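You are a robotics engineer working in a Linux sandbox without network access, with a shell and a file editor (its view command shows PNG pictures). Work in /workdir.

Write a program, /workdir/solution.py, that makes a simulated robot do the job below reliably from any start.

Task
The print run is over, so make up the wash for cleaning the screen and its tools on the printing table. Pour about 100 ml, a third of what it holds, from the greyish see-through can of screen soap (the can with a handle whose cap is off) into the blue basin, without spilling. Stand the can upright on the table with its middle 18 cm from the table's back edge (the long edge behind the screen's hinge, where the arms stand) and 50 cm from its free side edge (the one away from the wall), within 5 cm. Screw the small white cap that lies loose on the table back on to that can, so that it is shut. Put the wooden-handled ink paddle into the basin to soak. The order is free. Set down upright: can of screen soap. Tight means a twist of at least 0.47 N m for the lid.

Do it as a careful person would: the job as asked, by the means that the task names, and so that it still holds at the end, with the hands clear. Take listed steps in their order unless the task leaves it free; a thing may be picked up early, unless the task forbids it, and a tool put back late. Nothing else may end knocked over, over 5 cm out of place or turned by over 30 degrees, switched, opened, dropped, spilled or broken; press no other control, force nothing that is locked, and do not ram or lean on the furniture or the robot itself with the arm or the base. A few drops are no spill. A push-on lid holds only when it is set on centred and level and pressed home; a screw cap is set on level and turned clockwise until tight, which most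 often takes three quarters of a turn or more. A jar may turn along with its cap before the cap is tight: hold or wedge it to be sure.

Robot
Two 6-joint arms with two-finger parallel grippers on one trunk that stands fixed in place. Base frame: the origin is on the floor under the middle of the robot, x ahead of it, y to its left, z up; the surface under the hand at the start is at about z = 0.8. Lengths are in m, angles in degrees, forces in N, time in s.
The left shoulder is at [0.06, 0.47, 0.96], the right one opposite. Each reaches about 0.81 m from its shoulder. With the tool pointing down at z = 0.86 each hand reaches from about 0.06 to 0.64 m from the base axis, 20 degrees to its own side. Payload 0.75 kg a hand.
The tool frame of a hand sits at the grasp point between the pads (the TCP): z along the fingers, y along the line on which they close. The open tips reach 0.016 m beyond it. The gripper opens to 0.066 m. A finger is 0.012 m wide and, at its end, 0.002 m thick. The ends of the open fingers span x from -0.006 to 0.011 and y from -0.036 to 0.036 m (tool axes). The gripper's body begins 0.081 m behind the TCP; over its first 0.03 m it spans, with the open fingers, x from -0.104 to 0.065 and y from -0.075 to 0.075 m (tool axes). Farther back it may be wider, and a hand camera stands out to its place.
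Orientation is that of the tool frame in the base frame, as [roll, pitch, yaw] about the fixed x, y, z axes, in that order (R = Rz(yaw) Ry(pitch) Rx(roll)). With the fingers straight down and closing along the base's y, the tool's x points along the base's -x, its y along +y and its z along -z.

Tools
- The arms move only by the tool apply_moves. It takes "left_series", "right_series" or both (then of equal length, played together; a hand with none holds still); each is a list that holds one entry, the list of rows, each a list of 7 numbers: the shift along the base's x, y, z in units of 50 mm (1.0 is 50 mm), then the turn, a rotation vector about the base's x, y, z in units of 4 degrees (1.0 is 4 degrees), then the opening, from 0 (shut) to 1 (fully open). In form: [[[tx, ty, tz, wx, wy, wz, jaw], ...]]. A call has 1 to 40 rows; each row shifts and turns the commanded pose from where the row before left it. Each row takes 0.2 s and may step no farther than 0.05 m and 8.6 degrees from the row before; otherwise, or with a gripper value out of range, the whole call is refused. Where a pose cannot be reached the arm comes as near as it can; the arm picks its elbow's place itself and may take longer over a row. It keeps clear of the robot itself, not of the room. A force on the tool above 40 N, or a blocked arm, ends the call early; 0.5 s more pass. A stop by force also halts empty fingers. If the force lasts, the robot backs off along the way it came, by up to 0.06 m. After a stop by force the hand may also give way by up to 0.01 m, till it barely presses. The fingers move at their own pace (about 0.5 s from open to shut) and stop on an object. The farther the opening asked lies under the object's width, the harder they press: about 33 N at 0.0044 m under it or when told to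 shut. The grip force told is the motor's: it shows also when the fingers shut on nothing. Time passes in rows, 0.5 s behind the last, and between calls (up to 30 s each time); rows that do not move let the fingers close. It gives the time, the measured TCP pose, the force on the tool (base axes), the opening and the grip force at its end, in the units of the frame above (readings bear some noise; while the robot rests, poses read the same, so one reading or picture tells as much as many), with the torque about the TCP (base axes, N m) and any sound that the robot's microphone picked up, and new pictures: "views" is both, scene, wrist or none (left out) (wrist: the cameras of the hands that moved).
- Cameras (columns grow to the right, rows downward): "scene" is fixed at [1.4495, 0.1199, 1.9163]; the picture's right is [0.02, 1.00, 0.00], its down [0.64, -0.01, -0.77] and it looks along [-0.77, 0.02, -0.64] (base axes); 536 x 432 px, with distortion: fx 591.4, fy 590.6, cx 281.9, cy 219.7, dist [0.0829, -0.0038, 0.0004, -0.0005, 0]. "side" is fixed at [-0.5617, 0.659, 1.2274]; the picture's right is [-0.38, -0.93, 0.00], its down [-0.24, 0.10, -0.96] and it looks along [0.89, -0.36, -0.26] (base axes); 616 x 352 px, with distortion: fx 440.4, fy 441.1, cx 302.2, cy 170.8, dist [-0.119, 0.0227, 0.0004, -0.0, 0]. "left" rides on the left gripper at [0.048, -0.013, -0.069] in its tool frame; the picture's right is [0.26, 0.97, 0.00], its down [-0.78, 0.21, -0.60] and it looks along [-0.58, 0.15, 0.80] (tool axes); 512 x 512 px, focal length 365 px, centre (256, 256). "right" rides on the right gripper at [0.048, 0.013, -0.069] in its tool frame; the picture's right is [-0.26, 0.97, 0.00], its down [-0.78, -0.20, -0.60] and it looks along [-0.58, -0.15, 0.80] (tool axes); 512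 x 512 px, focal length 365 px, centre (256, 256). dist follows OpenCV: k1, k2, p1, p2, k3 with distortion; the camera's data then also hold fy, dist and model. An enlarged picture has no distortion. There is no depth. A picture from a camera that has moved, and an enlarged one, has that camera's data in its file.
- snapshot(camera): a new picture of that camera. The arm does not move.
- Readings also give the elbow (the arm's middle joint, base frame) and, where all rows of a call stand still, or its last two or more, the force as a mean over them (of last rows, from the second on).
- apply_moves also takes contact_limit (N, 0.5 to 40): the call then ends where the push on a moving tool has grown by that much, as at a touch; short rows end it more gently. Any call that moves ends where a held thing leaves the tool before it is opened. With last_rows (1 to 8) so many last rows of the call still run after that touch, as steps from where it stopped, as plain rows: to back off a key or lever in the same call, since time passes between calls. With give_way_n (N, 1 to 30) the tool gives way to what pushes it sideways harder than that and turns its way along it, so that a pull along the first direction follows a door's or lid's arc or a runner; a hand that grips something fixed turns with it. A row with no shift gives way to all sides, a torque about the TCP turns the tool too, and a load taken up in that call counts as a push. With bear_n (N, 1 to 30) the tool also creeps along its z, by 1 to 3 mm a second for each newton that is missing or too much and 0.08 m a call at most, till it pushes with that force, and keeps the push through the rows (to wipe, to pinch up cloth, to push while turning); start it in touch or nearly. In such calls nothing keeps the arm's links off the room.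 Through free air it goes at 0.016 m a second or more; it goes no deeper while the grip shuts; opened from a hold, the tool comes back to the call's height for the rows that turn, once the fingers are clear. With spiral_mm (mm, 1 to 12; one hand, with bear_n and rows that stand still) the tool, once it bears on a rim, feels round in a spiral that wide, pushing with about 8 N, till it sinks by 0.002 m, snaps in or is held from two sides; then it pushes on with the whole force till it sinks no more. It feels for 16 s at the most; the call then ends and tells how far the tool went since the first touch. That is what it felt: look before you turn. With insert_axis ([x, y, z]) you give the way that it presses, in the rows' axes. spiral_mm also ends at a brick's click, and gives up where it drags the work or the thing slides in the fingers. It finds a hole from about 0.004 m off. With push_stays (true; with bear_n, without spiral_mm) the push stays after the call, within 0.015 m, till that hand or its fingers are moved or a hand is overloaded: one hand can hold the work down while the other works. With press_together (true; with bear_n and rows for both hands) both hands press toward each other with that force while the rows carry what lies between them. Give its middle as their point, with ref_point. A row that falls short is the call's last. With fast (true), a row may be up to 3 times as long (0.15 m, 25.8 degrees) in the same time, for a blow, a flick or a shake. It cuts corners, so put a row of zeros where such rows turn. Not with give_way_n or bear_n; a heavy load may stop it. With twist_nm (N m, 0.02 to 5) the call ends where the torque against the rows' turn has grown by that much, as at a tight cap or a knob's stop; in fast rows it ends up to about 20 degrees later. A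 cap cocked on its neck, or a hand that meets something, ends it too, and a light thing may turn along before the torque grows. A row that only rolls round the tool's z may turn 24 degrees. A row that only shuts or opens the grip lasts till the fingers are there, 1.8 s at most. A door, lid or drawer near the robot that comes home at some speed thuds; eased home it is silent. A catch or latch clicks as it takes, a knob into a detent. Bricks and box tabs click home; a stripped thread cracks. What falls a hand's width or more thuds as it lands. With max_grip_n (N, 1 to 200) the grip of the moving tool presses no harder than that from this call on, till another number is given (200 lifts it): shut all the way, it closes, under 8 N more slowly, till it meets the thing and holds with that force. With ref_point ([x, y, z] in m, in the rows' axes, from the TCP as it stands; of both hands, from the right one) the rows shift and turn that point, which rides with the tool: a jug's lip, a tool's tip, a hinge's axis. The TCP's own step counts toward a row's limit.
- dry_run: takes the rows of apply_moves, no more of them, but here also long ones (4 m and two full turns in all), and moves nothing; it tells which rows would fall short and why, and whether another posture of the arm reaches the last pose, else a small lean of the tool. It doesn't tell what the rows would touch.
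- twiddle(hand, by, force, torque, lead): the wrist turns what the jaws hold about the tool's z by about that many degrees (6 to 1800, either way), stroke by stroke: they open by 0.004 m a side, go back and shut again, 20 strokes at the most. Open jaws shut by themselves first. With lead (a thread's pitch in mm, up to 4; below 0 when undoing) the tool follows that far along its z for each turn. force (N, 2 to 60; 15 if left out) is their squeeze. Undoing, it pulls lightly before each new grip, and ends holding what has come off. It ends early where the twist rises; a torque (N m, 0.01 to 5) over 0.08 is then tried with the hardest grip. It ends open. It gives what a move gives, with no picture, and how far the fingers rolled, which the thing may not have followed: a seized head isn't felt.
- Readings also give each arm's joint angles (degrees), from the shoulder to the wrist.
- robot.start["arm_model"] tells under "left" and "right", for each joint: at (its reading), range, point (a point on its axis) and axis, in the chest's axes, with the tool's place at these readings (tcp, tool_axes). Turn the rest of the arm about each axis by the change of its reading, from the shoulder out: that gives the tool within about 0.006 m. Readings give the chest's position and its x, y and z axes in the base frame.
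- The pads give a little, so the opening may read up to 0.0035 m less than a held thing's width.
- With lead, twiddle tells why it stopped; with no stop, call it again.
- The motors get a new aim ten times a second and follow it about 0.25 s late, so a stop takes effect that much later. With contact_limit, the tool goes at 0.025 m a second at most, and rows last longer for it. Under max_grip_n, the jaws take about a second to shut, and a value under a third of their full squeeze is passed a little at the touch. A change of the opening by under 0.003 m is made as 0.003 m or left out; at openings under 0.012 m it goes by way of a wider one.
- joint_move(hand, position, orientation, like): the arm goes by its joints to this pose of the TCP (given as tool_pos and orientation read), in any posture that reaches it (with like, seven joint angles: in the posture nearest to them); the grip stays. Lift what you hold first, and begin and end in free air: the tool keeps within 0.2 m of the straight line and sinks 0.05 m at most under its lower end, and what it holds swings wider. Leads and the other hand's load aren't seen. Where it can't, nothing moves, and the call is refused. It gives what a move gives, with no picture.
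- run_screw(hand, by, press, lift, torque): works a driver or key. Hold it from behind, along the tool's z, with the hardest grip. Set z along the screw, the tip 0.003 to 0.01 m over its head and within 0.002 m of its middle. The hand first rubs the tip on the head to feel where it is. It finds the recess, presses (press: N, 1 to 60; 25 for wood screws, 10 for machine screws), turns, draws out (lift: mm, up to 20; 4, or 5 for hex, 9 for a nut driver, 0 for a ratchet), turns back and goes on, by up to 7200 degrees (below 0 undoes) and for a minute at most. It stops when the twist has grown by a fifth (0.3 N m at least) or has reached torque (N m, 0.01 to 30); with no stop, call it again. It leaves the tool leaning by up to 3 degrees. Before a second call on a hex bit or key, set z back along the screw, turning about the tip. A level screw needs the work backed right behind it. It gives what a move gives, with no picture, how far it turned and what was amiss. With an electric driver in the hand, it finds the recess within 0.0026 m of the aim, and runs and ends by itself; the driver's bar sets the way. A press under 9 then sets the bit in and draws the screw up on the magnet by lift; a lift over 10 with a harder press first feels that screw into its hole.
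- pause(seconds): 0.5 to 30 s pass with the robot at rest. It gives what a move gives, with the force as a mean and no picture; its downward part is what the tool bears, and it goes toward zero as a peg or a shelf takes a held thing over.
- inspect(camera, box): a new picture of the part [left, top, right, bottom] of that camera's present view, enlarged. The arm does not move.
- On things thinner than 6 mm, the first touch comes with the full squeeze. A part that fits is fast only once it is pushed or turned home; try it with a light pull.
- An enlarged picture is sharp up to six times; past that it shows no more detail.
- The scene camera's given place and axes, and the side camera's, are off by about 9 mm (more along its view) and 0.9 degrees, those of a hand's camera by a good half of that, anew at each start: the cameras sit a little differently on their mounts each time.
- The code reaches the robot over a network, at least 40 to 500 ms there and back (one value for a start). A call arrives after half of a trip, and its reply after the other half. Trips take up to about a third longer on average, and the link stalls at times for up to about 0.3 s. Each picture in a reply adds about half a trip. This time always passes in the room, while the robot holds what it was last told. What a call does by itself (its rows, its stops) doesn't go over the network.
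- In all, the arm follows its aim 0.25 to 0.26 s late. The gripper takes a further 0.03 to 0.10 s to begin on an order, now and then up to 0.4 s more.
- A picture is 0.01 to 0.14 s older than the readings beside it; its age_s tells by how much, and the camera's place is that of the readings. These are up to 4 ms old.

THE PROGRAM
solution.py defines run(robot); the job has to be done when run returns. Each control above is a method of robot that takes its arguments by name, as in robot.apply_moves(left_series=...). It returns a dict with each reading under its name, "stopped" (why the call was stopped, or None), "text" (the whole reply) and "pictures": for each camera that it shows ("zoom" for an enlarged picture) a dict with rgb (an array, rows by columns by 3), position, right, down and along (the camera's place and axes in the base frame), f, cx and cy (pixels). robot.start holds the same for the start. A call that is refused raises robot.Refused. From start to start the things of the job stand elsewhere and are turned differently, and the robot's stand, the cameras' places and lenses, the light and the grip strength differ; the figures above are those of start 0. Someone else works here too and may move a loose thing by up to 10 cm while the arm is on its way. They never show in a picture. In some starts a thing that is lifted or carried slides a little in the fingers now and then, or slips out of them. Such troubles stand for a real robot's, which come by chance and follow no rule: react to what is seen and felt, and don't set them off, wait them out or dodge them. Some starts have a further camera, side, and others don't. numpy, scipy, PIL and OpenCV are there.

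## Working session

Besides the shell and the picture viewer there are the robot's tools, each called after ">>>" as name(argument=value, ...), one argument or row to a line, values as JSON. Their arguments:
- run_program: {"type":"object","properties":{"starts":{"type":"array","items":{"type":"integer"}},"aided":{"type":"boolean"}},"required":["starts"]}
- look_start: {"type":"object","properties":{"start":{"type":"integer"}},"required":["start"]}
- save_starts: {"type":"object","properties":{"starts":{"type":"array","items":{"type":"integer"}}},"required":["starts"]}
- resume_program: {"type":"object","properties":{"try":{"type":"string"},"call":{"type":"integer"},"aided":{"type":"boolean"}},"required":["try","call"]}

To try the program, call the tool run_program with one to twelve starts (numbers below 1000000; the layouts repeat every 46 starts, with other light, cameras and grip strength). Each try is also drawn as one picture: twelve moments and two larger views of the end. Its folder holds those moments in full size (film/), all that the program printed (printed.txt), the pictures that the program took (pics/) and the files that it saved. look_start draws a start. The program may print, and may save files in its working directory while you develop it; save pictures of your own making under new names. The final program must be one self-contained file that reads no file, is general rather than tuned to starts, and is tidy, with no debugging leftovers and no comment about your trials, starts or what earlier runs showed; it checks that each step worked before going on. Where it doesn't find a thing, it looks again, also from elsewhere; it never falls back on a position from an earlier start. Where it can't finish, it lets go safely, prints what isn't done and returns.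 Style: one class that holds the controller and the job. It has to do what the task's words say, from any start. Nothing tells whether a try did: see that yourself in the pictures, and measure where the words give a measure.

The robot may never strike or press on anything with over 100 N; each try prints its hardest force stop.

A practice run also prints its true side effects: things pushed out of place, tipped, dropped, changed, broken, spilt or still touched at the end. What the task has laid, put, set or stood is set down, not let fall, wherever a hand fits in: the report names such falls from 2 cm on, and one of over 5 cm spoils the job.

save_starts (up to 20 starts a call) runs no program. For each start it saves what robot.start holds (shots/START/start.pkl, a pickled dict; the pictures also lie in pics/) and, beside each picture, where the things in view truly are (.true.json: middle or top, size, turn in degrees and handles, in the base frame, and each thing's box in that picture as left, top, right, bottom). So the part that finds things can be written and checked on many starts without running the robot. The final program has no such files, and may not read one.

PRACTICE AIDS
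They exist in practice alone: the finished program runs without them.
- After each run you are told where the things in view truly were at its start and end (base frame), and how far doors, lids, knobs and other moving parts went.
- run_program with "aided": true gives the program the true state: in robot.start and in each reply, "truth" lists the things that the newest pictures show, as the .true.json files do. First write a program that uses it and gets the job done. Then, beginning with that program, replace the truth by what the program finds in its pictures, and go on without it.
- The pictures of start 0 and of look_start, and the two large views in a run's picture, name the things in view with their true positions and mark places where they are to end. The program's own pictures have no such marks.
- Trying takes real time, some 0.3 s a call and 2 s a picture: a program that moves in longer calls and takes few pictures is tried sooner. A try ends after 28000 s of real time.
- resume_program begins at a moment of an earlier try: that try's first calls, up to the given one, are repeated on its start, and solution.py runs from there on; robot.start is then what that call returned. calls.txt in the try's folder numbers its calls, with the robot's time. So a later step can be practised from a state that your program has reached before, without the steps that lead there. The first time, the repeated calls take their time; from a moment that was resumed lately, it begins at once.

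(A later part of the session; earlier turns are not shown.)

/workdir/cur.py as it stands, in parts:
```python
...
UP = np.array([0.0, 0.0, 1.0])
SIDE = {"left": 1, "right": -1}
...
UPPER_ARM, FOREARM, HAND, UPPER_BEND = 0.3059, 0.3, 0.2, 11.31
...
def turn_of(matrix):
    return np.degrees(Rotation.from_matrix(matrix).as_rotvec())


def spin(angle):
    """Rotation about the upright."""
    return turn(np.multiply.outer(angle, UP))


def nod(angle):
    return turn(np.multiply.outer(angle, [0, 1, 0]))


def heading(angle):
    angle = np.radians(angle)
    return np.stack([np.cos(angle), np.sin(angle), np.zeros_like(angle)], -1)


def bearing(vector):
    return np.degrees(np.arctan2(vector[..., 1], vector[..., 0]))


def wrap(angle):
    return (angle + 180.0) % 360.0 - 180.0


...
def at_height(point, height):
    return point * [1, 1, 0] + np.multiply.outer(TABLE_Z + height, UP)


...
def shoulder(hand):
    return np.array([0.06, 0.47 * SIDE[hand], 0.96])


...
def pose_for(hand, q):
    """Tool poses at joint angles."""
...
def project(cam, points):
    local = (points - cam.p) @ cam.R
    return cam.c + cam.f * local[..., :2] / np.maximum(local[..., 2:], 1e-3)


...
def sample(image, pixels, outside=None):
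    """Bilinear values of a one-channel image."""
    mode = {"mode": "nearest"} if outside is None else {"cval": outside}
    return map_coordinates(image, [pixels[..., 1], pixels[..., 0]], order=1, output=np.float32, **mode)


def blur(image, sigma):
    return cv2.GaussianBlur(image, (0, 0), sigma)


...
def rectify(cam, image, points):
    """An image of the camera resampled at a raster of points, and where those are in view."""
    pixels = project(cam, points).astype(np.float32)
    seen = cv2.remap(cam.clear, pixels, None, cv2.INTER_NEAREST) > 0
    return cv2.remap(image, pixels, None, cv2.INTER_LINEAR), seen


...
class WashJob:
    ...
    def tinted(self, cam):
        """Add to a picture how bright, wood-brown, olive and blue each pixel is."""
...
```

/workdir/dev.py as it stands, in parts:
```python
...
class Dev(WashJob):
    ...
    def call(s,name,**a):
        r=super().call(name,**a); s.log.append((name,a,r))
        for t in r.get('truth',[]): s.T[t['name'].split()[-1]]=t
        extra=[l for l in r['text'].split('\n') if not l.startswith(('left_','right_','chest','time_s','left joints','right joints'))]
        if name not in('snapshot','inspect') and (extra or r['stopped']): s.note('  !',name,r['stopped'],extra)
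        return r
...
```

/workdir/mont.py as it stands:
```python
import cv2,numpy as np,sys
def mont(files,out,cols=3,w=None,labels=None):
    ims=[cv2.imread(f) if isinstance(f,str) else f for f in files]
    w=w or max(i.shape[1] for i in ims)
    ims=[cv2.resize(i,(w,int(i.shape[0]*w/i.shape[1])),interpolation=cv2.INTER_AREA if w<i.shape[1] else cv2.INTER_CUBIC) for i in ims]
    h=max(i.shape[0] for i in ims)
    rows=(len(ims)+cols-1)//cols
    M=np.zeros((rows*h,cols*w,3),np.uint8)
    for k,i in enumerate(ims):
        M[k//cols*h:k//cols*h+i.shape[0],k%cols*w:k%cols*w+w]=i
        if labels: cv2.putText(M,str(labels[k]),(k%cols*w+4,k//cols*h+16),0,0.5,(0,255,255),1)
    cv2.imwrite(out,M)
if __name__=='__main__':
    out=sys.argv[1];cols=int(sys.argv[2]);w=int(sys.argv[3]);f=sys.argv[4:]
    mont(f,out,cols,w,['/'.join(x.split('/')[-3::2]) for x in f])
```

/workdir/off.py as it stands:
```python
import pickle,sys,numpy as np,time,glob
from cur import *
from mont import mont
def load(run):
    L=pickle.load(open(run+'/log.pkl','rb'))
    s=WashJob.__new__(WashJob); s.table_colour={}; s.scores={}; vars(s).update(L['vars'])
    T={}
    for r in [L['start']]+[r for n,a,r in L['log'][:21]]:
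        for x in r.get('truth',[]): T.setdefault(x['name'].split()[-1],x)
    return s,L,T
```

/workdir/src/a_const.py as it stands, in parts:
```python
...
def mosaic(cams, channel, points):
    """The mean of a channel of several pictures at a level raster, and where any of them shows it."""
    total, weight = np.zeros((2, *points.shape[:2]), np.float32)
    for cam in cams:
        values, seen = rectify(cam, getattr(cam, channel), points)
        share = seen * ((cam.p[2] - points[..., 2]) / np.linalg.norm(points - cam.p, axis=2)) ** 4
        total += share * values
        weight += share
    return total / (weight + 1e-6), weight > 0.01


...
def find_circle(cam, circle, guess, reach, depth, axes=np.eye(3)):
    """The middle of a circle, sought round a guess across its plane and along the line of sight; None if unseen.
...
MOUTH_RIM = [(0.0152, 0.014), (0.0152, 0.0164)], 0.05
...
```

```bash
cd /workdir && python3 - <<'E'
p='/workdir/dev.py'; s=open(p).read()
s=s.replace("'right joints'))]","'right joints','stops so far'))]")
open(p,'w').write(s)
E
cat > q10.py <<'E'
from off import *
s,L,T=load('runs/013_start135'); last=None
for k,(n,a,r) in enumerate(L['log']):
    for t in r.get('truth',[]):
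        if 'basin' in t['name'] and t['centre']!=last: last=t['centre']; print(k+1,n,list(a)[:1],r['time_s'],last,t['yaw'],r.get('left_tool_pos'),r.get('right_tool_pos'))
def jac(hand,q):
    p,R=pose_for(hand,q); J=[]
    for i in range(6):
        d=q.copy(); d[i]+=0.01; p2,R2=pose_for(hand,d); J.append(np.r_[(p2-p)/np.radians(0.01),turn_of(R2@R.T)/0.01])
    return np.array(J).T
for run in sorted(glob.glob('runs/013*')):
    s,L,T=load(run); tau={h:[] for h in SIDE}
    for k,(n,a,r) in enumerate(L['log']):
        if n!='apply_moves': continue
        for h in SIDE:
            if h+'_series' in a:
                q=np.delete(r[h+'_joint angles'],2)*[-SIDE[h],1,1,-SIDE[h],1,-SIDE[h]]
                if r[h+'_gripper_width']>0.05: tau[h].append(jac(h,q).T@np.r_[r[h+'_ft_force'],r[h+'_ft_torque']])
                if r['stopped']: print('  STOP',k+1,h,q.round(),r[h+'_ft_force'],r['stopped'][:40],np.round(a[h+'_series'][0][:3],2).tolist())
    for h in SIDE: print(run[5:],h,np.round(np.percentile(np.abs(tau[h]),90,0),2),np.round(np.max(np.abs(tau[h]),0),2))
E
python3 q10.py
```

```text
1 apply_moves ['left_series'] 2.9 [0.468, 0.224, 0.856] -77.0 [0.2737, 0.4493, 1.1238] [0.229, -0.6785, 1.1122]
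127 apply_moves ['left_series'] 184.5 [0.388, 0.284, 0.856] -76.0 [0.4654, -0.0468, 1.0994] [0.2756, -0.4508, 1.1219]
013_start100 left [1.91 2.66 5.25 0.95 3.83 0.07] [3.7  4.63 6.09 1.4  4.55 0.12]
013_start100 right [1.32 2.97 5.03 0.77 3.86 0.09] [1.87 3.34 5.79 0.81 4.43 0.15]
013_start105 left [1.32 2.96 3.83 0.76 3.1  0.07] [2.87 4.79 5.8  1.11 4.25 0.11]
013_start105 right [2.22 2.62 6.14 0.72 4.33 0.11] [2.64 3.25 6.52 0.98 5.03 0.12]
  STOP 63 left [ -50.   43.   51.  -45.   29. -123.] [-14.2, 14.7, -6.1] stopped in row 5 (left hand): the force  [[-0.02, 0.02, -0.32, 0.13, 0.01, 0.09, 0.0], [-0.02, 0.02, -0.32, 0.13, 0.01, 0.09, 0.0], [-0.02, 0.02, -0.32, 0.13, 0.01, 0.09, 0.0]]
  STOP 67 left [ -49.   42.   60.  -51.   27. -114.] [-12.4, 12.1, -4.8] stopped in row 3 (left hand): the force  [[0.0, 0.38, 0.07, -0.05, -0.19, 0.08, 0.0], [0.0, 0.38, 0.07, -0.05, -0.19, 0.08, 0.0], [0.0, 0.38, 0.07, -0.05, -0.19, 0.08, 0.0]]
013_start135 left [1.34 3.26 5.01 0.37 3.66 0.07] [2.19 5.9  5.28 0.46 4.26 0.09]
013_start135 right [1.21 3.38 6.86 0.68 5.09 0.06] [4.37 3.85 7.66 0.97 5.67 0.08]
013_start14 left [0.73 3.4  5.3  0.76 3.79 0.08] [2.96 5.17 6.58 0.9  5.07 0.12]
013_start14 right [1.7  2.06 5.15 0.58 4.29 0.09] [2.07 2.37 5.54 0.77 4.81 0.14]
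013_start95 left [1.1  3.41 5.58 0.5  4.07 0.08] [3.51 5.72 6.17 1.19 4.63 0.13]
013_start95 right [2.85 2.41 5.6  0.49 4.48 0.05] [4.72 3.53 6.42 0.51 6.01 0.08]
  STOP 36 right [46. 41. 46.  8. 78. -3.] [-21.6, -20.5, -10.8] stopped in row 6 (right hand): the force [[-0.01, -0.01, -0.22, -0.18, 0.22, -0.02, 0.0], [-0.01, -0.01, -0.22, -0.18, 0.22, -0.02, 0.0], [-0.09, -0.16, 0.0, -0.1, 0.09, -1.09, 0.0]]
  STOP 103 left [ -59.   53.   43.  -61.   37. -111.] [-14.0, 21.7, -5.1] stopped in row 2 (left hand): the force  [[0.0, 0.01, -0.31, 0.11, -0.03, 0.06, 0.0], [0.0, 0.01, -0.31, 0.11, -0.03, 0.06, 0.0], [0.0, 0.01, -0.31, 0.11, -0.03, 0.06, 0.0]]
013_start96 left [1.76 3.55 6.05 0.5  4.37 0.1 ] [3.08 3.75 7.   0.61 5.29 0.16]
013_start96 right [0.91 3.01 5.54 0.42 4.68 0.05] [2.01 4.   6.48 1.22 5.93 0.08]
```

```bash
cd /workdir && cat > q11.py <<'E'
from off import *
rows=[]
for run in sorted(glob.glob('runs/013*')):
    s,L,T=load(run)
    for k,(n,a,r) in enumerate(L['log']):
        if n!='apply_moves': continue
        for h in SIDE:
            if h+'_series' in a:
                q=np.delete(r[h+'_joint angles'],2)*[-SIDE[h],1,1,-SIDE[h],1,-SIDE[h]]
                F=np.array(r[h+'_ft_force']); Fl=spin(q[0]).T@F
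                p,R=pose_for(h,q); w=p-HAND*R[:,2]-shoulder(h); e=UPPER_ARM*(spin(q[0])@nod(q[1]+UPPER_BEND))[:,2]; ax=spin(q[0])[:,1]
                rows.append((*q,np.linalg.norm(F),np.cross(w,F)[2],np.cross(w,F)@ax,np.cross(w-e,F)@ax,r[h+'_gripper_width']<0.05,np.linalg.norm(w),R[2,2]))
A=np.array(rows)
for lo,hi in((20,45),(45,52),(52,60),(60,70),(70,85),(85,105),(105,170)):
    m=(A[:,2]>=lo)&(A[:,2]<hi)
    for nm,mm in(('down',m&(A[:,12]<-0.7)),('side',m&(A[:,12]>=-0.7))):
        if mm.any(): print(lo,hi,nm,mm.sum(),'d',A[mm,11].mean().round(3),'F50/90/max',np.percentile(A[mm,6],[50,90,100]).round(),'tau max',np.abs(A[mm,7:10]).max(0).round(1))
for run,ks in(('013_start96',(34,35,36,99,100,101,103)),('013_start135',(60,61,63)),('013_start95',(74,75,77))):
    s,L,T=load('runs/'+run)
    for k in ks:
        n,a,r=L['log'][k-1]; h=list(a)[0][:-7]; print(run,k,h,np.round(np.sum(a[h+'_series'][0],0)[:3]*50),len(a[h+'_series'][0]),r[h+'_tool_pos'],r[h+'_ft_force'])
E
python3 q11.py; for s in 95 100 105 14; do echo == $s; grep -E "pool|slide" runs/013_start$s/notes.txt | sed 's/array//g; s/np.float32//g; s/^\[[0-9]* //' | awk '/pool/{printf "%s/%s/%s/%s  ",$3,$4,$5,$6; next}{printf "[sl %s %.4s] ",$3,substr($4,3)}'; echo; done
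```

```text
20 45 down 22 d 0.588 F50/90/max [29. 33. 35.] tau max [0.9 3.2 2.1]
20 45 side 9 d 0.592 F50/90/max [24. 27. 29.] tau max [ 0.9 12.3  5.1]
45 52 down 14 d 0.575 F50/90/max [14. 31. 34.] tau max [0.9 2.7 2.9]
45 52 side 5 d 0.576 F50/90/max [21. 24. 25.] tau max [ 0.7 12.5  5.1]
52 60 down 30 d 0.56 F50/90/max [22. 27. 32.] tau max [0.8 3.1 3.6]
52 60 side 19 d 0.562 F50/90/max [12. 27. 34.] tau max [ 0.7 14.5  4.7]
60 70 down 39 d 0.542 F50/90/max [18. 25. 28.] tau max [0.9 4.7 4.3]
60 70 side 27 d 0.54 F50/90/max [10. 22. 25.] tau max [0.9 6.9 3.7]
70 85 down 13 d 0.496 F50/90/max [12. 18. 18.] tau max [0.5 5.9 3.5]
70 85 side 74 d 0.508 F50/90/max [ 6. 15. 21.] tau max [1.  6.5 3.7]
85 105 down 61 d 0.437 F50/90/max [13. 17. 19.] tau max [0.6 5.9 2.9]
85 105 side 27 d 0.464 F50/90/max [ 6. 14. 18.] tau max [1.3 4.6 3.1]
105 170 down 8 d 0.403 F50/90/max [11. 12. 13.] tau max [0.3 2.8 1.5]
105 170 side 61 d 0.292 F50/90/max [ 4. 11. 17.] tau max [0.8 4.5 3.5]
013_start96 34 right [0. 0. 0.] 4 [0.4587, -0.0092, 0.9666] [19.6, 19.8, 5.0]
013_start96 35 right [ 0.  0. 50.] 5 [0.4587, -0.0095, 1.0282] [-21.6, -23.2, -14.6]
013_start96 36 right [-108. -188.  -22.] 27 [0.451, -0.0233, 0.974] [-21.6, -20.5, -10.8]
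013_start96 99 left [ 0.  0. 55.] 5 [0.3355, -0.2028, 0.9486] [3.1, -5.9, -14.5]
013_start96 100 left [ 0.  0. 53.] 5 [0.3391, -0.2084, 0.9819] [7.5, -13.4, -19.3]
013_start96 101 left [ 0.  0. 19.] 3 [0.3397, -0.2102, 1.0003] [7.1, -14.5, -18.3]
013_start96 103 left [ 76. 604.  58.] 40 [0.3394, -0.2091, 0.993] [-14.0, 21.7, -5.1]
013_start135 60 left [  0.   0. 121.] 10 [0.4703, -0.1265, 0.9863] [16.5, -19.9, -21.4]
013_start135 61 left [ 0.  0. 80.] 7 [0.4728, -0.1289, 1.0983] [1.9, -2.4, -11.1]
013_start135 63 left [  6. 346.  -8.] 28 [0.4704, -0.1207, 1.0373] [-14.2, 14.7, -6.1]
013_start95 74 left [  0.   0. 106.] 9 [0.5556, -0.0015, 1.0074] [2.2, -1.2, -12.0]
013_start95 75 left [ 0.  0. 49.] 5 [0.5602, -0.0023, 1.0568] [2.5, -3.0, -12.2]
013_start95 77 left [-66. 363.  41.] 26 [0.4937, 0.3637, 1.1296] [8.0, 0.1, -7.6]
== 95
[sl -0.001 0.81] [sl -0.0019 0.79] [sl -0.0019 0.73] [sl 0.0026 0.42] 76/74.1/74/0.0  78/76.3/76/0.0  80/78.2/78/0.0  82/80.1/80/0.0  84/82.3/82/0.0  86/84.3/84/0.0  88/86.1/86/0.0  90/88.2/88/0.0  92/90.3/90/22.0  92/90.2/90/43.5  92/90.2/90/52.0  92/90.1/90/52.0  [sl inf 0.36] 94/92.3/92/52.0  94/92.4/92/66.0  94/92.3/92/78.5  94/92.3/92/80.5  94/92.2/92/80.5  96/94.3/94/80.5  96/94.4/94/91.5  96/94.4/94/100.5  96/94.3/94/101.0  [sl inf 0.29] end/0.1015//  [sl -0.0019 0.68] [sl -0.0019 0.75] 
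== 100
[sl -0.0029 0.74] [sl -0.0029 0.73] [sl -0.0033 0.73] [sl inf 0.39] 76/74.7/74/0.0  78/76.6/75/0.0  80/78.8/78/0.0  82/80.3/79/0.0  84/82.4/81/0.0  86/84.5/83/0.0  88/86.7/86/0.0  90/88.4/87/4.5  92/90.5/89/22.0  92/90.5/89/42.0  92/90.4/89/53.0  92/90.4/89/54.5  92/90.3/89/54.5  [sl inf 0.39] 94/92.6/91/55.5  94/92.6/91/68.5  94/92.6/91/79.5  94/92.6/91/79.5  96/94.7/94/79.5  96/94.8/94/79.5  [sl inf 0.36] 98/97.1/96/79.5  98/97.0/96/103.0  98/97.0/96/111.0  98/96.9/96/111.0  end/0.112//  [sl -0.0029 0.77] [sl -0.0036 0.65] 
== 105
[sl -0.0011 0.79] [sl -0.0015 0.80] [sl -0.0015 0.69] [sl inf 0.34] 76/74.1/77/0.0  78/76.1/79/0.0  80/78.3/81/0.0  82/79.9/83/0.0  84/81.8/85/0.0  86/83.8/86/0.0  88/86.0/88/7.0  90/88.1/90/20.5  90/88.1/90/43.5  90/88.0/90/50.5  90/88.0/90/50.5  92/90.1/92/50.5  92/90.1/92/65.0  92/90.1/92/71.0  92/90.1/92/71.0  [sl -0.0063 0.40] 94/91.8/94/71.0  94/91.9/94/88.5  94/91.9/94/97.0  94/91.9/94/97.0  96/94.2/96/97.0  96/94.3/96/100.5  96/94.3/96/108.0  96/94.3/96/108.0  [sl inf 0.32] end/0.108//  [sl -0.0018 0.78] [sl 0.0022 0.81] 
== 14
[sl -0.0003 0.74] [sl -0.001 0.84] [sl 0.0017 0.70] [sl 0.0125 0.42] 76/74.1/73/0.0  78/76.2/75/0.0  80/78.1/76/0.0  82/80.0/78/0.0  84/82.0/80/0.0  86/83.8/82/0.0  88/86.1/84/0.0  90/87.8/86/0.0  92/89.9/88/5.0  94/91.9/90/24.0  94/91.8/90/44.0  94/91.8/90/50.5  94/91.7/90/50.5  96/94.0/93/50.0  96/94.2/93/66.0  96/94.2/93/78.5  96/94.2/93/84.5  96/94.1/93/85.0  [sl 0.0028 0.53] 98/96.0/94/84.5  98/96.1/95/92.5  98/96.1/95/97.5  98/96.1/95/97.5  100/98.3/97/97.5  100/98.3/97/107.0  100/98.2/97/110.5  100/98.2/97/111.0  [sl inf 0.35] end/0.112//  [sl 0.0021 0.60] [sl 0.0017 0.63] 
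```

```bash
cd /workdir && cat > lev.py <<'E'
from off import *
def level(s,z,place):
    g=blur(np.log(z.rgb.astype(np.float32).mean(2)+8),0.7); out=[]
    a=bearing(z.p-place); sp=heading(a+np.arange(-70,71,1.0)); best=[]
    def score(x):
        P=(at_height(place,0)+x[:,:3])[:,None]+0.040*sp
        u=project(z,P); up=project(z,P+0.001*UP)-u; up/=np.linalg.norm(up,axis=-1,keepdims=True)
        v=sample(g,u)-np.maximum(sample(g,u+2*up),sample(g,u-2*up))
        return np.tanh(v/0.03).mean(-1)
    side=heading(a+90)
    sc=lambda x: score(x[:,:1]*side+x[:,1:2]*UP)
    hs=np.arange(0.02,0.08,0.0001); S=np.array([sc(np.c_[np.full(len(hs),d),hs]) for d in np.arange(-.004,.0041,.001)]).max(0)
    return hs[S.argmax()],S.max(),np.sort(S[np.abs(hs-hs[S.argmax()])>0.002])[-1]
if __name__=='__main__':
  ims=[]
  for run in sum([sorted(glob.glob(a)) for a in sys.argv[1:]],[]):
    s,L,T=load(run)
    for tag,place,yaw,c,z in s.zs:
        if tag=='pool': continue
        s.tinted(c); m=find_circle(c,MOUTH_RIM,at_height(place,.163),.008,0) 
        if m is not None: place=at_height(m,0)
        h,a,b=level(s,z,place); print(run[5:],tag,c.located,m is not None,'rel',round(wrap(bearing(z.p-place)-yaw)),'h %.1f'%(h*1e3),'%.2f %.2f'%(a,b))
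        d=place-z.p; d[2]=0; d/=np.linalg.norm(d); r=np.cross(d,UP)
        u,hh=np.meshgrid(np.arange(-0.04,0.04,0.0004),np.arange(0.09,0.0,-0.0004))
        P=place+u[...,None]*r+hh[...,None]*UP-d*np.sqrt(np.maximum(.04**2-u**2,0))[...,None]
        im,_=rectify(z,z.rgb,P); g=im.astype(np.float32); g=np.clip((g-np.median(g))*4+128,0,255).astype(np.uint8)
        g=g[...,::-1].copy(); y=int((0.09-h)/.0004); cv2.line(g,(0,y),(15,y),(0,0,255)); ims.append(g)
  mont(ims,'v/a.png',8)
E
python3 lev.py runs/013_start{95,100,105,14}
```

```text
013_start95 full True False rel -158 h 58.8 0.16 -0.06
013_start95 full True False rel -76 h 32.8 -0.13 -0.13
013_start95 after True False rel -158 h 42.0 0.24 -0.07
013_start95 after True False rel -76 h 41.1 -0.08 -0.12
013_start100 full True False rel -8 h 57.6 0.27 -0.12
013_start100 full True False rel 81 h 58.2 0.21 -0.12
013_start100 after True False rel -7 h 36.0 0.24 -0.14
013_start100 after True False rel 81 h 37.6 0.28 -0.12
013_start105 full True False rel -108 h 57.7 0.03 -0.10
013_start105 full True False rel -24 h 57.9 0.15 -0.06
013_start105 after True False rel -111 h 36.4 0.05 -0.10
013_start105 after True False rel -24 h 36.8 0.12 -0.08
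013_start14 full True False rel -95 h 58.1 -0.02 -0.15
013_start14 full True False rel -12 h 57.4 0.22 -0.12
013_start14 after True False rel -96 h 37.4 -0.02 -0.14
013_start14 after True False rel -12 h 36.2 0.24 -0.13
```

View /workdir/v/a.png

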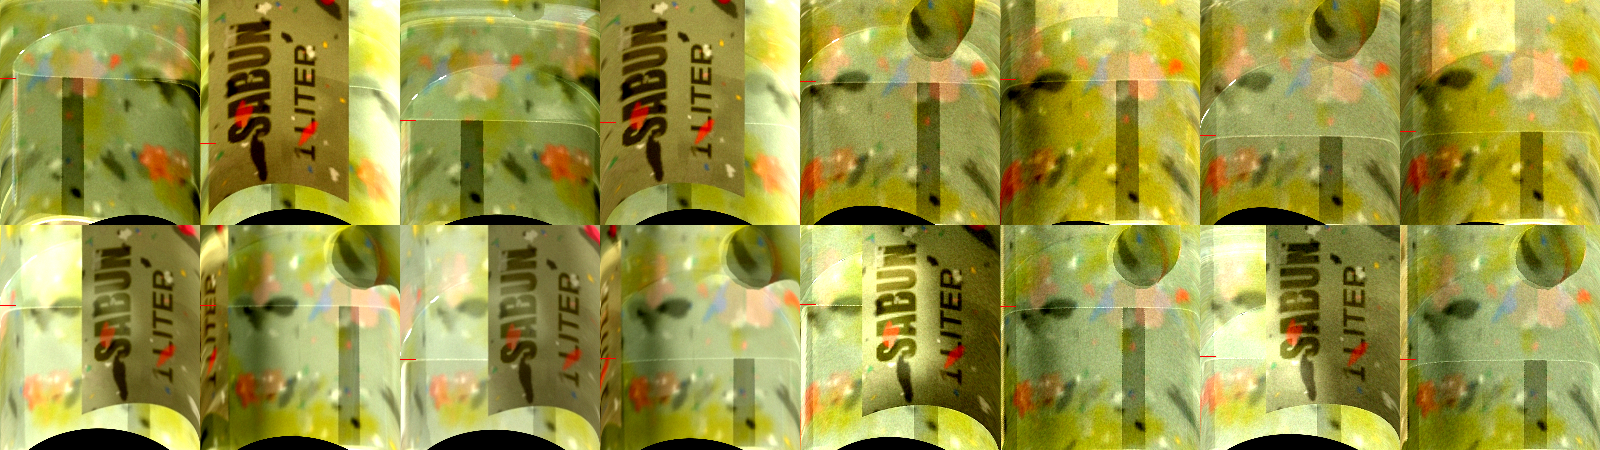

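```bash
cd /workdir && ls && cat mk.sh && wc -l src/* && cat src/a_head.py
```

```text
base.py
cur.py
dev.py
e1.py
e2.py
e3.py
e4.py
e5.py
e6.py
e7.py
e8.py
e9.py
f1.py
f2.py
k1.py
last.sh
lev.py
lib.py
m1.py
mk.sh
mont.py
nom.pkl
o1.py
off.py
p1.py
pics
q1.py
q10.py
q11.py
q2.py
q3.py
q4.py
q5.py
q6.py
q7.py
q8.py
q9.py
reg.py
runs
shots
solution.py
src
start0
tab.py
v
#!/bin/bash
cd /workdir; cat src/a_head.py > solution.py; for f in src/a_const.py src/b_*.py; do cat $f >> solution.py; done
if [ -n "$1" ]; then cat dev.py $1 >> solution.py; else cat src/z_run.py >> solution.py; fi
python3 -c "import ast;ast.parse(open('solution.py').read())"; cp solution.py cur.py
  109 src/a_const.py
  235 src/a_head.py
  303 src/b_1motion.py
   97 src/b_2sight.py
  191 src/b_3can.py
   61 src/b_4pour.py
  996 total
"""Make up the screen wash: pour the soap, cap the can, stand it in its place, soak the paddle.

The arms' readings are off by millimetres and degrees, so the hand cameras are located on the
speckled table top, and all poses are planned in the frame of that map. Lengths in m, angles in degrees.
"""
from types import SimpleNamespace

import cv2
import numpy as np
from scipy.ndimage import map_coordinates
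from scipy.optimize import least_squares
from scipy.spatial.transform import Rotation

TABLE_Z = 0.8
UP = np.array([0.0, 0.0, 1.0])
SIDE = {"left": 1, "right": -1}

# The arm: link lengths, the upper arm's built-in bend, and the joint ranges that are used.
# The wrist always stays bent the same way, clear of its singular straight posture.
UPPER_ARM, FOREARM, HAND, UPPER_BEND = 0.3059, 0.3, 0.2, 11.31
JOINT_LOW = np.array([-170, -100, 20, -170, 12, -170])
JOINT_HIGH = np.array([170, 66, 172, 170, 122, 170])
OPENING = 0.066
TIP = 0.0168
# Points on the outside of the open hand, in tool axes: fingers, body, the bracket on its back, wrist.
FINGER_POINTS = np.array([[x, side * y, z] for side in (-1, 1) for x, y, z in
                          ((0.003, 0.036, TIP), (0.018, 0.052, -0.03), (-0.018, 0.045, -0.03))])
BODY_POINTS = np.array([[x, y, z] for z in (-0.081, -0.135) for x, y in
                        ((0.065, -0.03), (0.065, 0.03), (0.03, -0.075), (0.03, 0.075), (-0.035, -0.075),
                         (-0.035, 0.075), (-0.104, -0.03), (-0.104, 0.03), (-0.06, 0), (0, 0))]
                       + [[x, y, z] for z in (-0.18, -0.24) for x, y in ((0.04, 0), (-0.04, 0), (0, 0.04), (0, -0.04))])
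HAND_POINTS = np.vstack([FINGER_POINTS, BODY_POINTS])


class Trouble(Exception):
    """A step cannot be finished."""


def turn(vector):
    """Rotation matrices of rotation vectors in degrees."""
    vector = np.asarray(vector, float)
    return Rotation.from_rotvec(np.radians(vector.reshape(-1, 3))).as_matrix().reshape(*vector.shape, 3)


def turn_of(matrix):
    return np.degrees(Rotation.from_matrix(matrix).as_rotvec())


def spin(angle):
    """Rotation about the upright."""
    return turn(np.multiply.outer(angle, UP))


def nod(angle):
    return turn(np.multiply.outer(angle, [0, 1, 0]))


def heading(angle):
    angle = np.radians(angle)
    return np.stack([np.cos(angle), np.sin(angle), np.zeros_like(angle)], -1)


def bearing(vector):
    return np.degrees(np.arctan2(vector[..., 1], vector[..., 0]))


def wrap(angle):
    return (angle + 180.0) % 360.0 - 180.0


def span(a, b):
    """Distance seen from above."""
    return np.hypot(a[..., 0] - b[..., 0], a[..., 1] - b[..., 1])


def at_height(point, height):
    return point * [1, 1, 0] + np.multiply.outer(TABLE_Z + height, UP)


def combinations(*choices):
    """Flat arrays that together run through all combinations of the choices."""
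    return [axis.ravel() for axis in np.meshgrid(*choices, indexing="ij")]


def attitude(toward, lean=0.0, roll=0.0):
    """Tool axes for fingers that point down and lean toward a heading; unrolled, the camera is below them."""
    return spin(toward) @ nod(180 - lean) @ spin(roll)


def shoulder(hand):
    return np.array([0.06, 0.47 * SIDE[hand], 0.96])


def joints_for(hand, p, R):
    """The six joint angles for tool poses; where a pose is too far, the elbow is out of its range."""
    w = p - HAND * R[..., 2] - shoulder(hand)
    d = np.clip(np.linalg.norm(w, axis=-1), 0.02, UPPER_ARM + FOREARM - 1e-6)
    slope = np.arctan2(np.hypot(w[..., 0], w[..., 1]), w[..., 2])
    upper = np.degrees(slope - np.arccos((UPPER_ARM**2 + d * d - FOREARM**2) / (2 * UPPER_ARM * d)))
    fore = np.degrees(slope + np.arccos((FOREARM**2 + d * d - UPPER_ARM**2) / (2 * FOREARM * d)))
    M = np.swapaxes(spin(bearing(w)) @ nod(fore), -1, -2) @ R
    wrist = np.degrees([np.arctan2(M[..., 1, 2], M[..., 0, 2]), np.arccos(np.clip(M[..., 2, 2], -1, 1)),
                        np.arctan2(M[..., 2, 1], -M[..., 2, 0])])
    return np.stack([bearing(w), upper - UPPER_BEND, fore - upper + UPPER_BEND, *wrist], -1)


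def joint_margin(q):
    """How many degrees the joints stay inside their ranges."""
    return np.minimum(q - JOINT_LOW, JOINT_HIGH - q).min(-1)


def pose_for(hand, q):
    """Tool poses at joint angles."""
    base = spin(q[..., 0])
    fore = base @ nod(q[..., 1] + q[..., 2])
    R = fore @ spin(q[..., 3]) @ nod(q[..., 4]) @ spin(q[..., 5])
    elbow = shoulder(hand) + UPPER_ARM * (base @ nod(q[..., 1] + UPPER_BEND))[..., 2]
    return elbow + FOREARM * fore[..., 2] + HAND * R[..., 2], R


def between(a, b, step, step_turn):
    """Evenly spaced poses from after a up to b."""
    shift, swing = b[0] - a[0], turn_of(b[1] @ a[1].T)
    count = int(max(1, np.ceil(np.linalg.norm(shift) / step), np.ceil(np.linalg.norm(swing) / step_turn)))
    return [(a[0] + shift * k / count, turn(swing * k / count) @ a[1]) for k in range(1, count + 1)]


def in_pose(p, R, points):
    """Points of a body, for each of its poses."""
    return p[..., None, :] + points @ np.swapaxes(R, -1, -2)


def camera(picture):
    u, _, v = np.linalg.svd(np.column_stack([picture["right"], picture["down"], picture["along"]]))
    return SimpleNamespace(p=np.array(picture["position"], float), R=u @ v, f=picture["f"],
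                           c=np.array([picture["cx"], picture["cy"]]) - 0.5, rgb=picture["rgb"])


def placed(cam, p, R):
    return SimpleNamespace(**{**vars(cam), "p": p, "R": R})


def nudged(cam, x):
    return placed(cam, cam.p + x[:3], turn(x[3:]) @ cam.R)


def project(cam, points):
    local = (points - cam.p) @ cam.R
    return cam.c + cam.f * local[..., :2] / np.maximum(local[..., 2:], 1e-3)


def on_plane(cam, pixels, height=0.0):
    """Where the rays of pixels meet the level plane at a height over the table."""
    flat = (pixels - cam.c) / cam.f
    rays = np.concatenate([flat, np.ones_like(flat[..., :1])], -1) @ cam.R.T
    return cam.p + rays * (TABLE_Z + height - cam.p[2]) / np.minimum(rays[..., 2:], -1e-3)


def sample(image, pixels, outside=None):
    """Bilinear values of a one-channel image."""
    mode = {"mode": "nearest"} if outside is None else {"cval": outside}
    return map_coordinates(image, [pixels[..., 1], pixels[..., 0]], order=1, output=np.float32, **mode)


def blur(image, sigma):
    return cv2.GaussianBlur(image, (0, 0), sigma)


def grid(x0, x1, y0, y1, step, height=0.0):
    """Points of a level raster: rows along x, columns along y."""
    x, y = np.meshgrid(np.arange(x0, x1, step), np.arange(y0, y1, step), indexing="ij")
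    return np.dstack([x, y, np.full_like(x, TABLE_Z + height)])


def rectify(cam, image, points):
    """An image of the camera resampled at a raster of points, and where those are in view."""
    pixels = project(cam, points).astype(np.float32)
    seen = cv2.remap(cam.clear, pixels, None, cv2.INTER_NEAREST) > 0
    return cv2.remap(image, pixels, None, cv2.INTER_LINEAR), seen


def finger_corners(side, width):
    """Outline of a finger in tool axes: root and tip of its near edge, tip and root of its far edge."""
    y = side * width / 2
    near, far = np.array([0.0079, y + side * 0.0022, TIP]), np.array([-0.0019, y, TIP])
    return np.array([near + 0.06 * np.array([0.2153, side * 0.3959, -1]), near,
                     far, far + 0.075 * np.array([-0.3425, side * 0.091, -1])])


def table_features(cam, step=0.001):
    """Pixels, descriptors and supposed places of the speckles that a picture shows on the table."""
    points = grid(0.22, 0.70, max(-0.6, cam.p[1] - 0.45), min(0.7, cam.p[1] + 0.45), step)
    height = cam.p[2] - TABLE_Z
    grey = cv2.cvtColor(cam.rgb, cv2.COLOR_RGB2GRAY).astype(np.float32)
    flat, seen = rectify(cam, blur(grey, max(0.3, 0.35 * step * cam.f / height)), points)
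    seen &= np.linalg.norm(points - cam.p, axis=2) < min(0.65, 3.2 * height)
    mask = cv2.erode(seen.astype(np.uint8), np.ones((7, 7), np.uint8))
    weight = mask.astype(np.float32)
    mean = blur(flat * weight, 15) / (blur(weight, 15) + 1e-3)
    flat = np.where(seen, np.clip(100 * flat / (mean + 1), 0, 255), 100).astype(np.uint8)
    sift = cv2.SIFT_create(contrastThreshold=0.015)
    spots = {(round(k.pt[0], 1), round(k.pt[1], 1)): k for k in sift.detect(flat, mask)}
    for spot in spots.values():
        spot.angle = 0
    spots, words = sift.compute(flat, list(spots.values()))
    if not spots:
        return SimpleNamespace(pixels=np.zeros((0, 2)), words=np.zeros((0, 128), np.float32), places=np.zeros((0, 3)))
    places = points[0, 0] + step * np.array([[k.pt[1] - 0.25, k.pt[0] - 0.25, 0] for k in spots])
    return SimpleNamespace(pixels=project(cam, places), words=words, places=places)


def match_features(a, b, reach=0.08):
    """Index pairs of features that are alike, near each other and agree with one plane."""
    none = np.zeros(0, int), np.zeros(0, int)
    if min(len(a.words), len(b.words)) < 15:
        return none
    pa, pb = a.places[:, :2].astype(np.float32), b.places[:, :2].astype(np.float32)
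    pairs = []
    for start in range(0, len(pa), 400):
        rows = slice(start, start + 400)
        cost = (a.words[rows] ** 2).sum(1)[:, None] + (b.words**2).sum(1) - 2 * a.words[rows] @ b.words.T
        cost[np.hypot(pa[rows, :1] - pb[:, 0], pa[rows, 1:] - pb[:, 1]) > reach] = 1e9
        best, least = cost.argmin(1), cost.min(1)
        cost[np.hypot(pb[best, :1] - pb[:, 0], pb[best, 1:] - pb[:, 1]) < 0.004] = 1e9
        good = np.flatnonzero((least < 0.64 * cost.min(1)) & (least < 1e8))
        pairs.append(np.column_stack([good + start, best[good]]))
    i, j = np.vstack(pairs).T
    if len(i) < 15:
        return none
    plane, agree = cv2.findHomography(pa[i], pb[j], cv2.RANSAC, 0.0012)
    if plane is None or agree.sum() < 15:
        return none
    return i[agree.ravel() > 0], j[agree.ravel() > 0]
```

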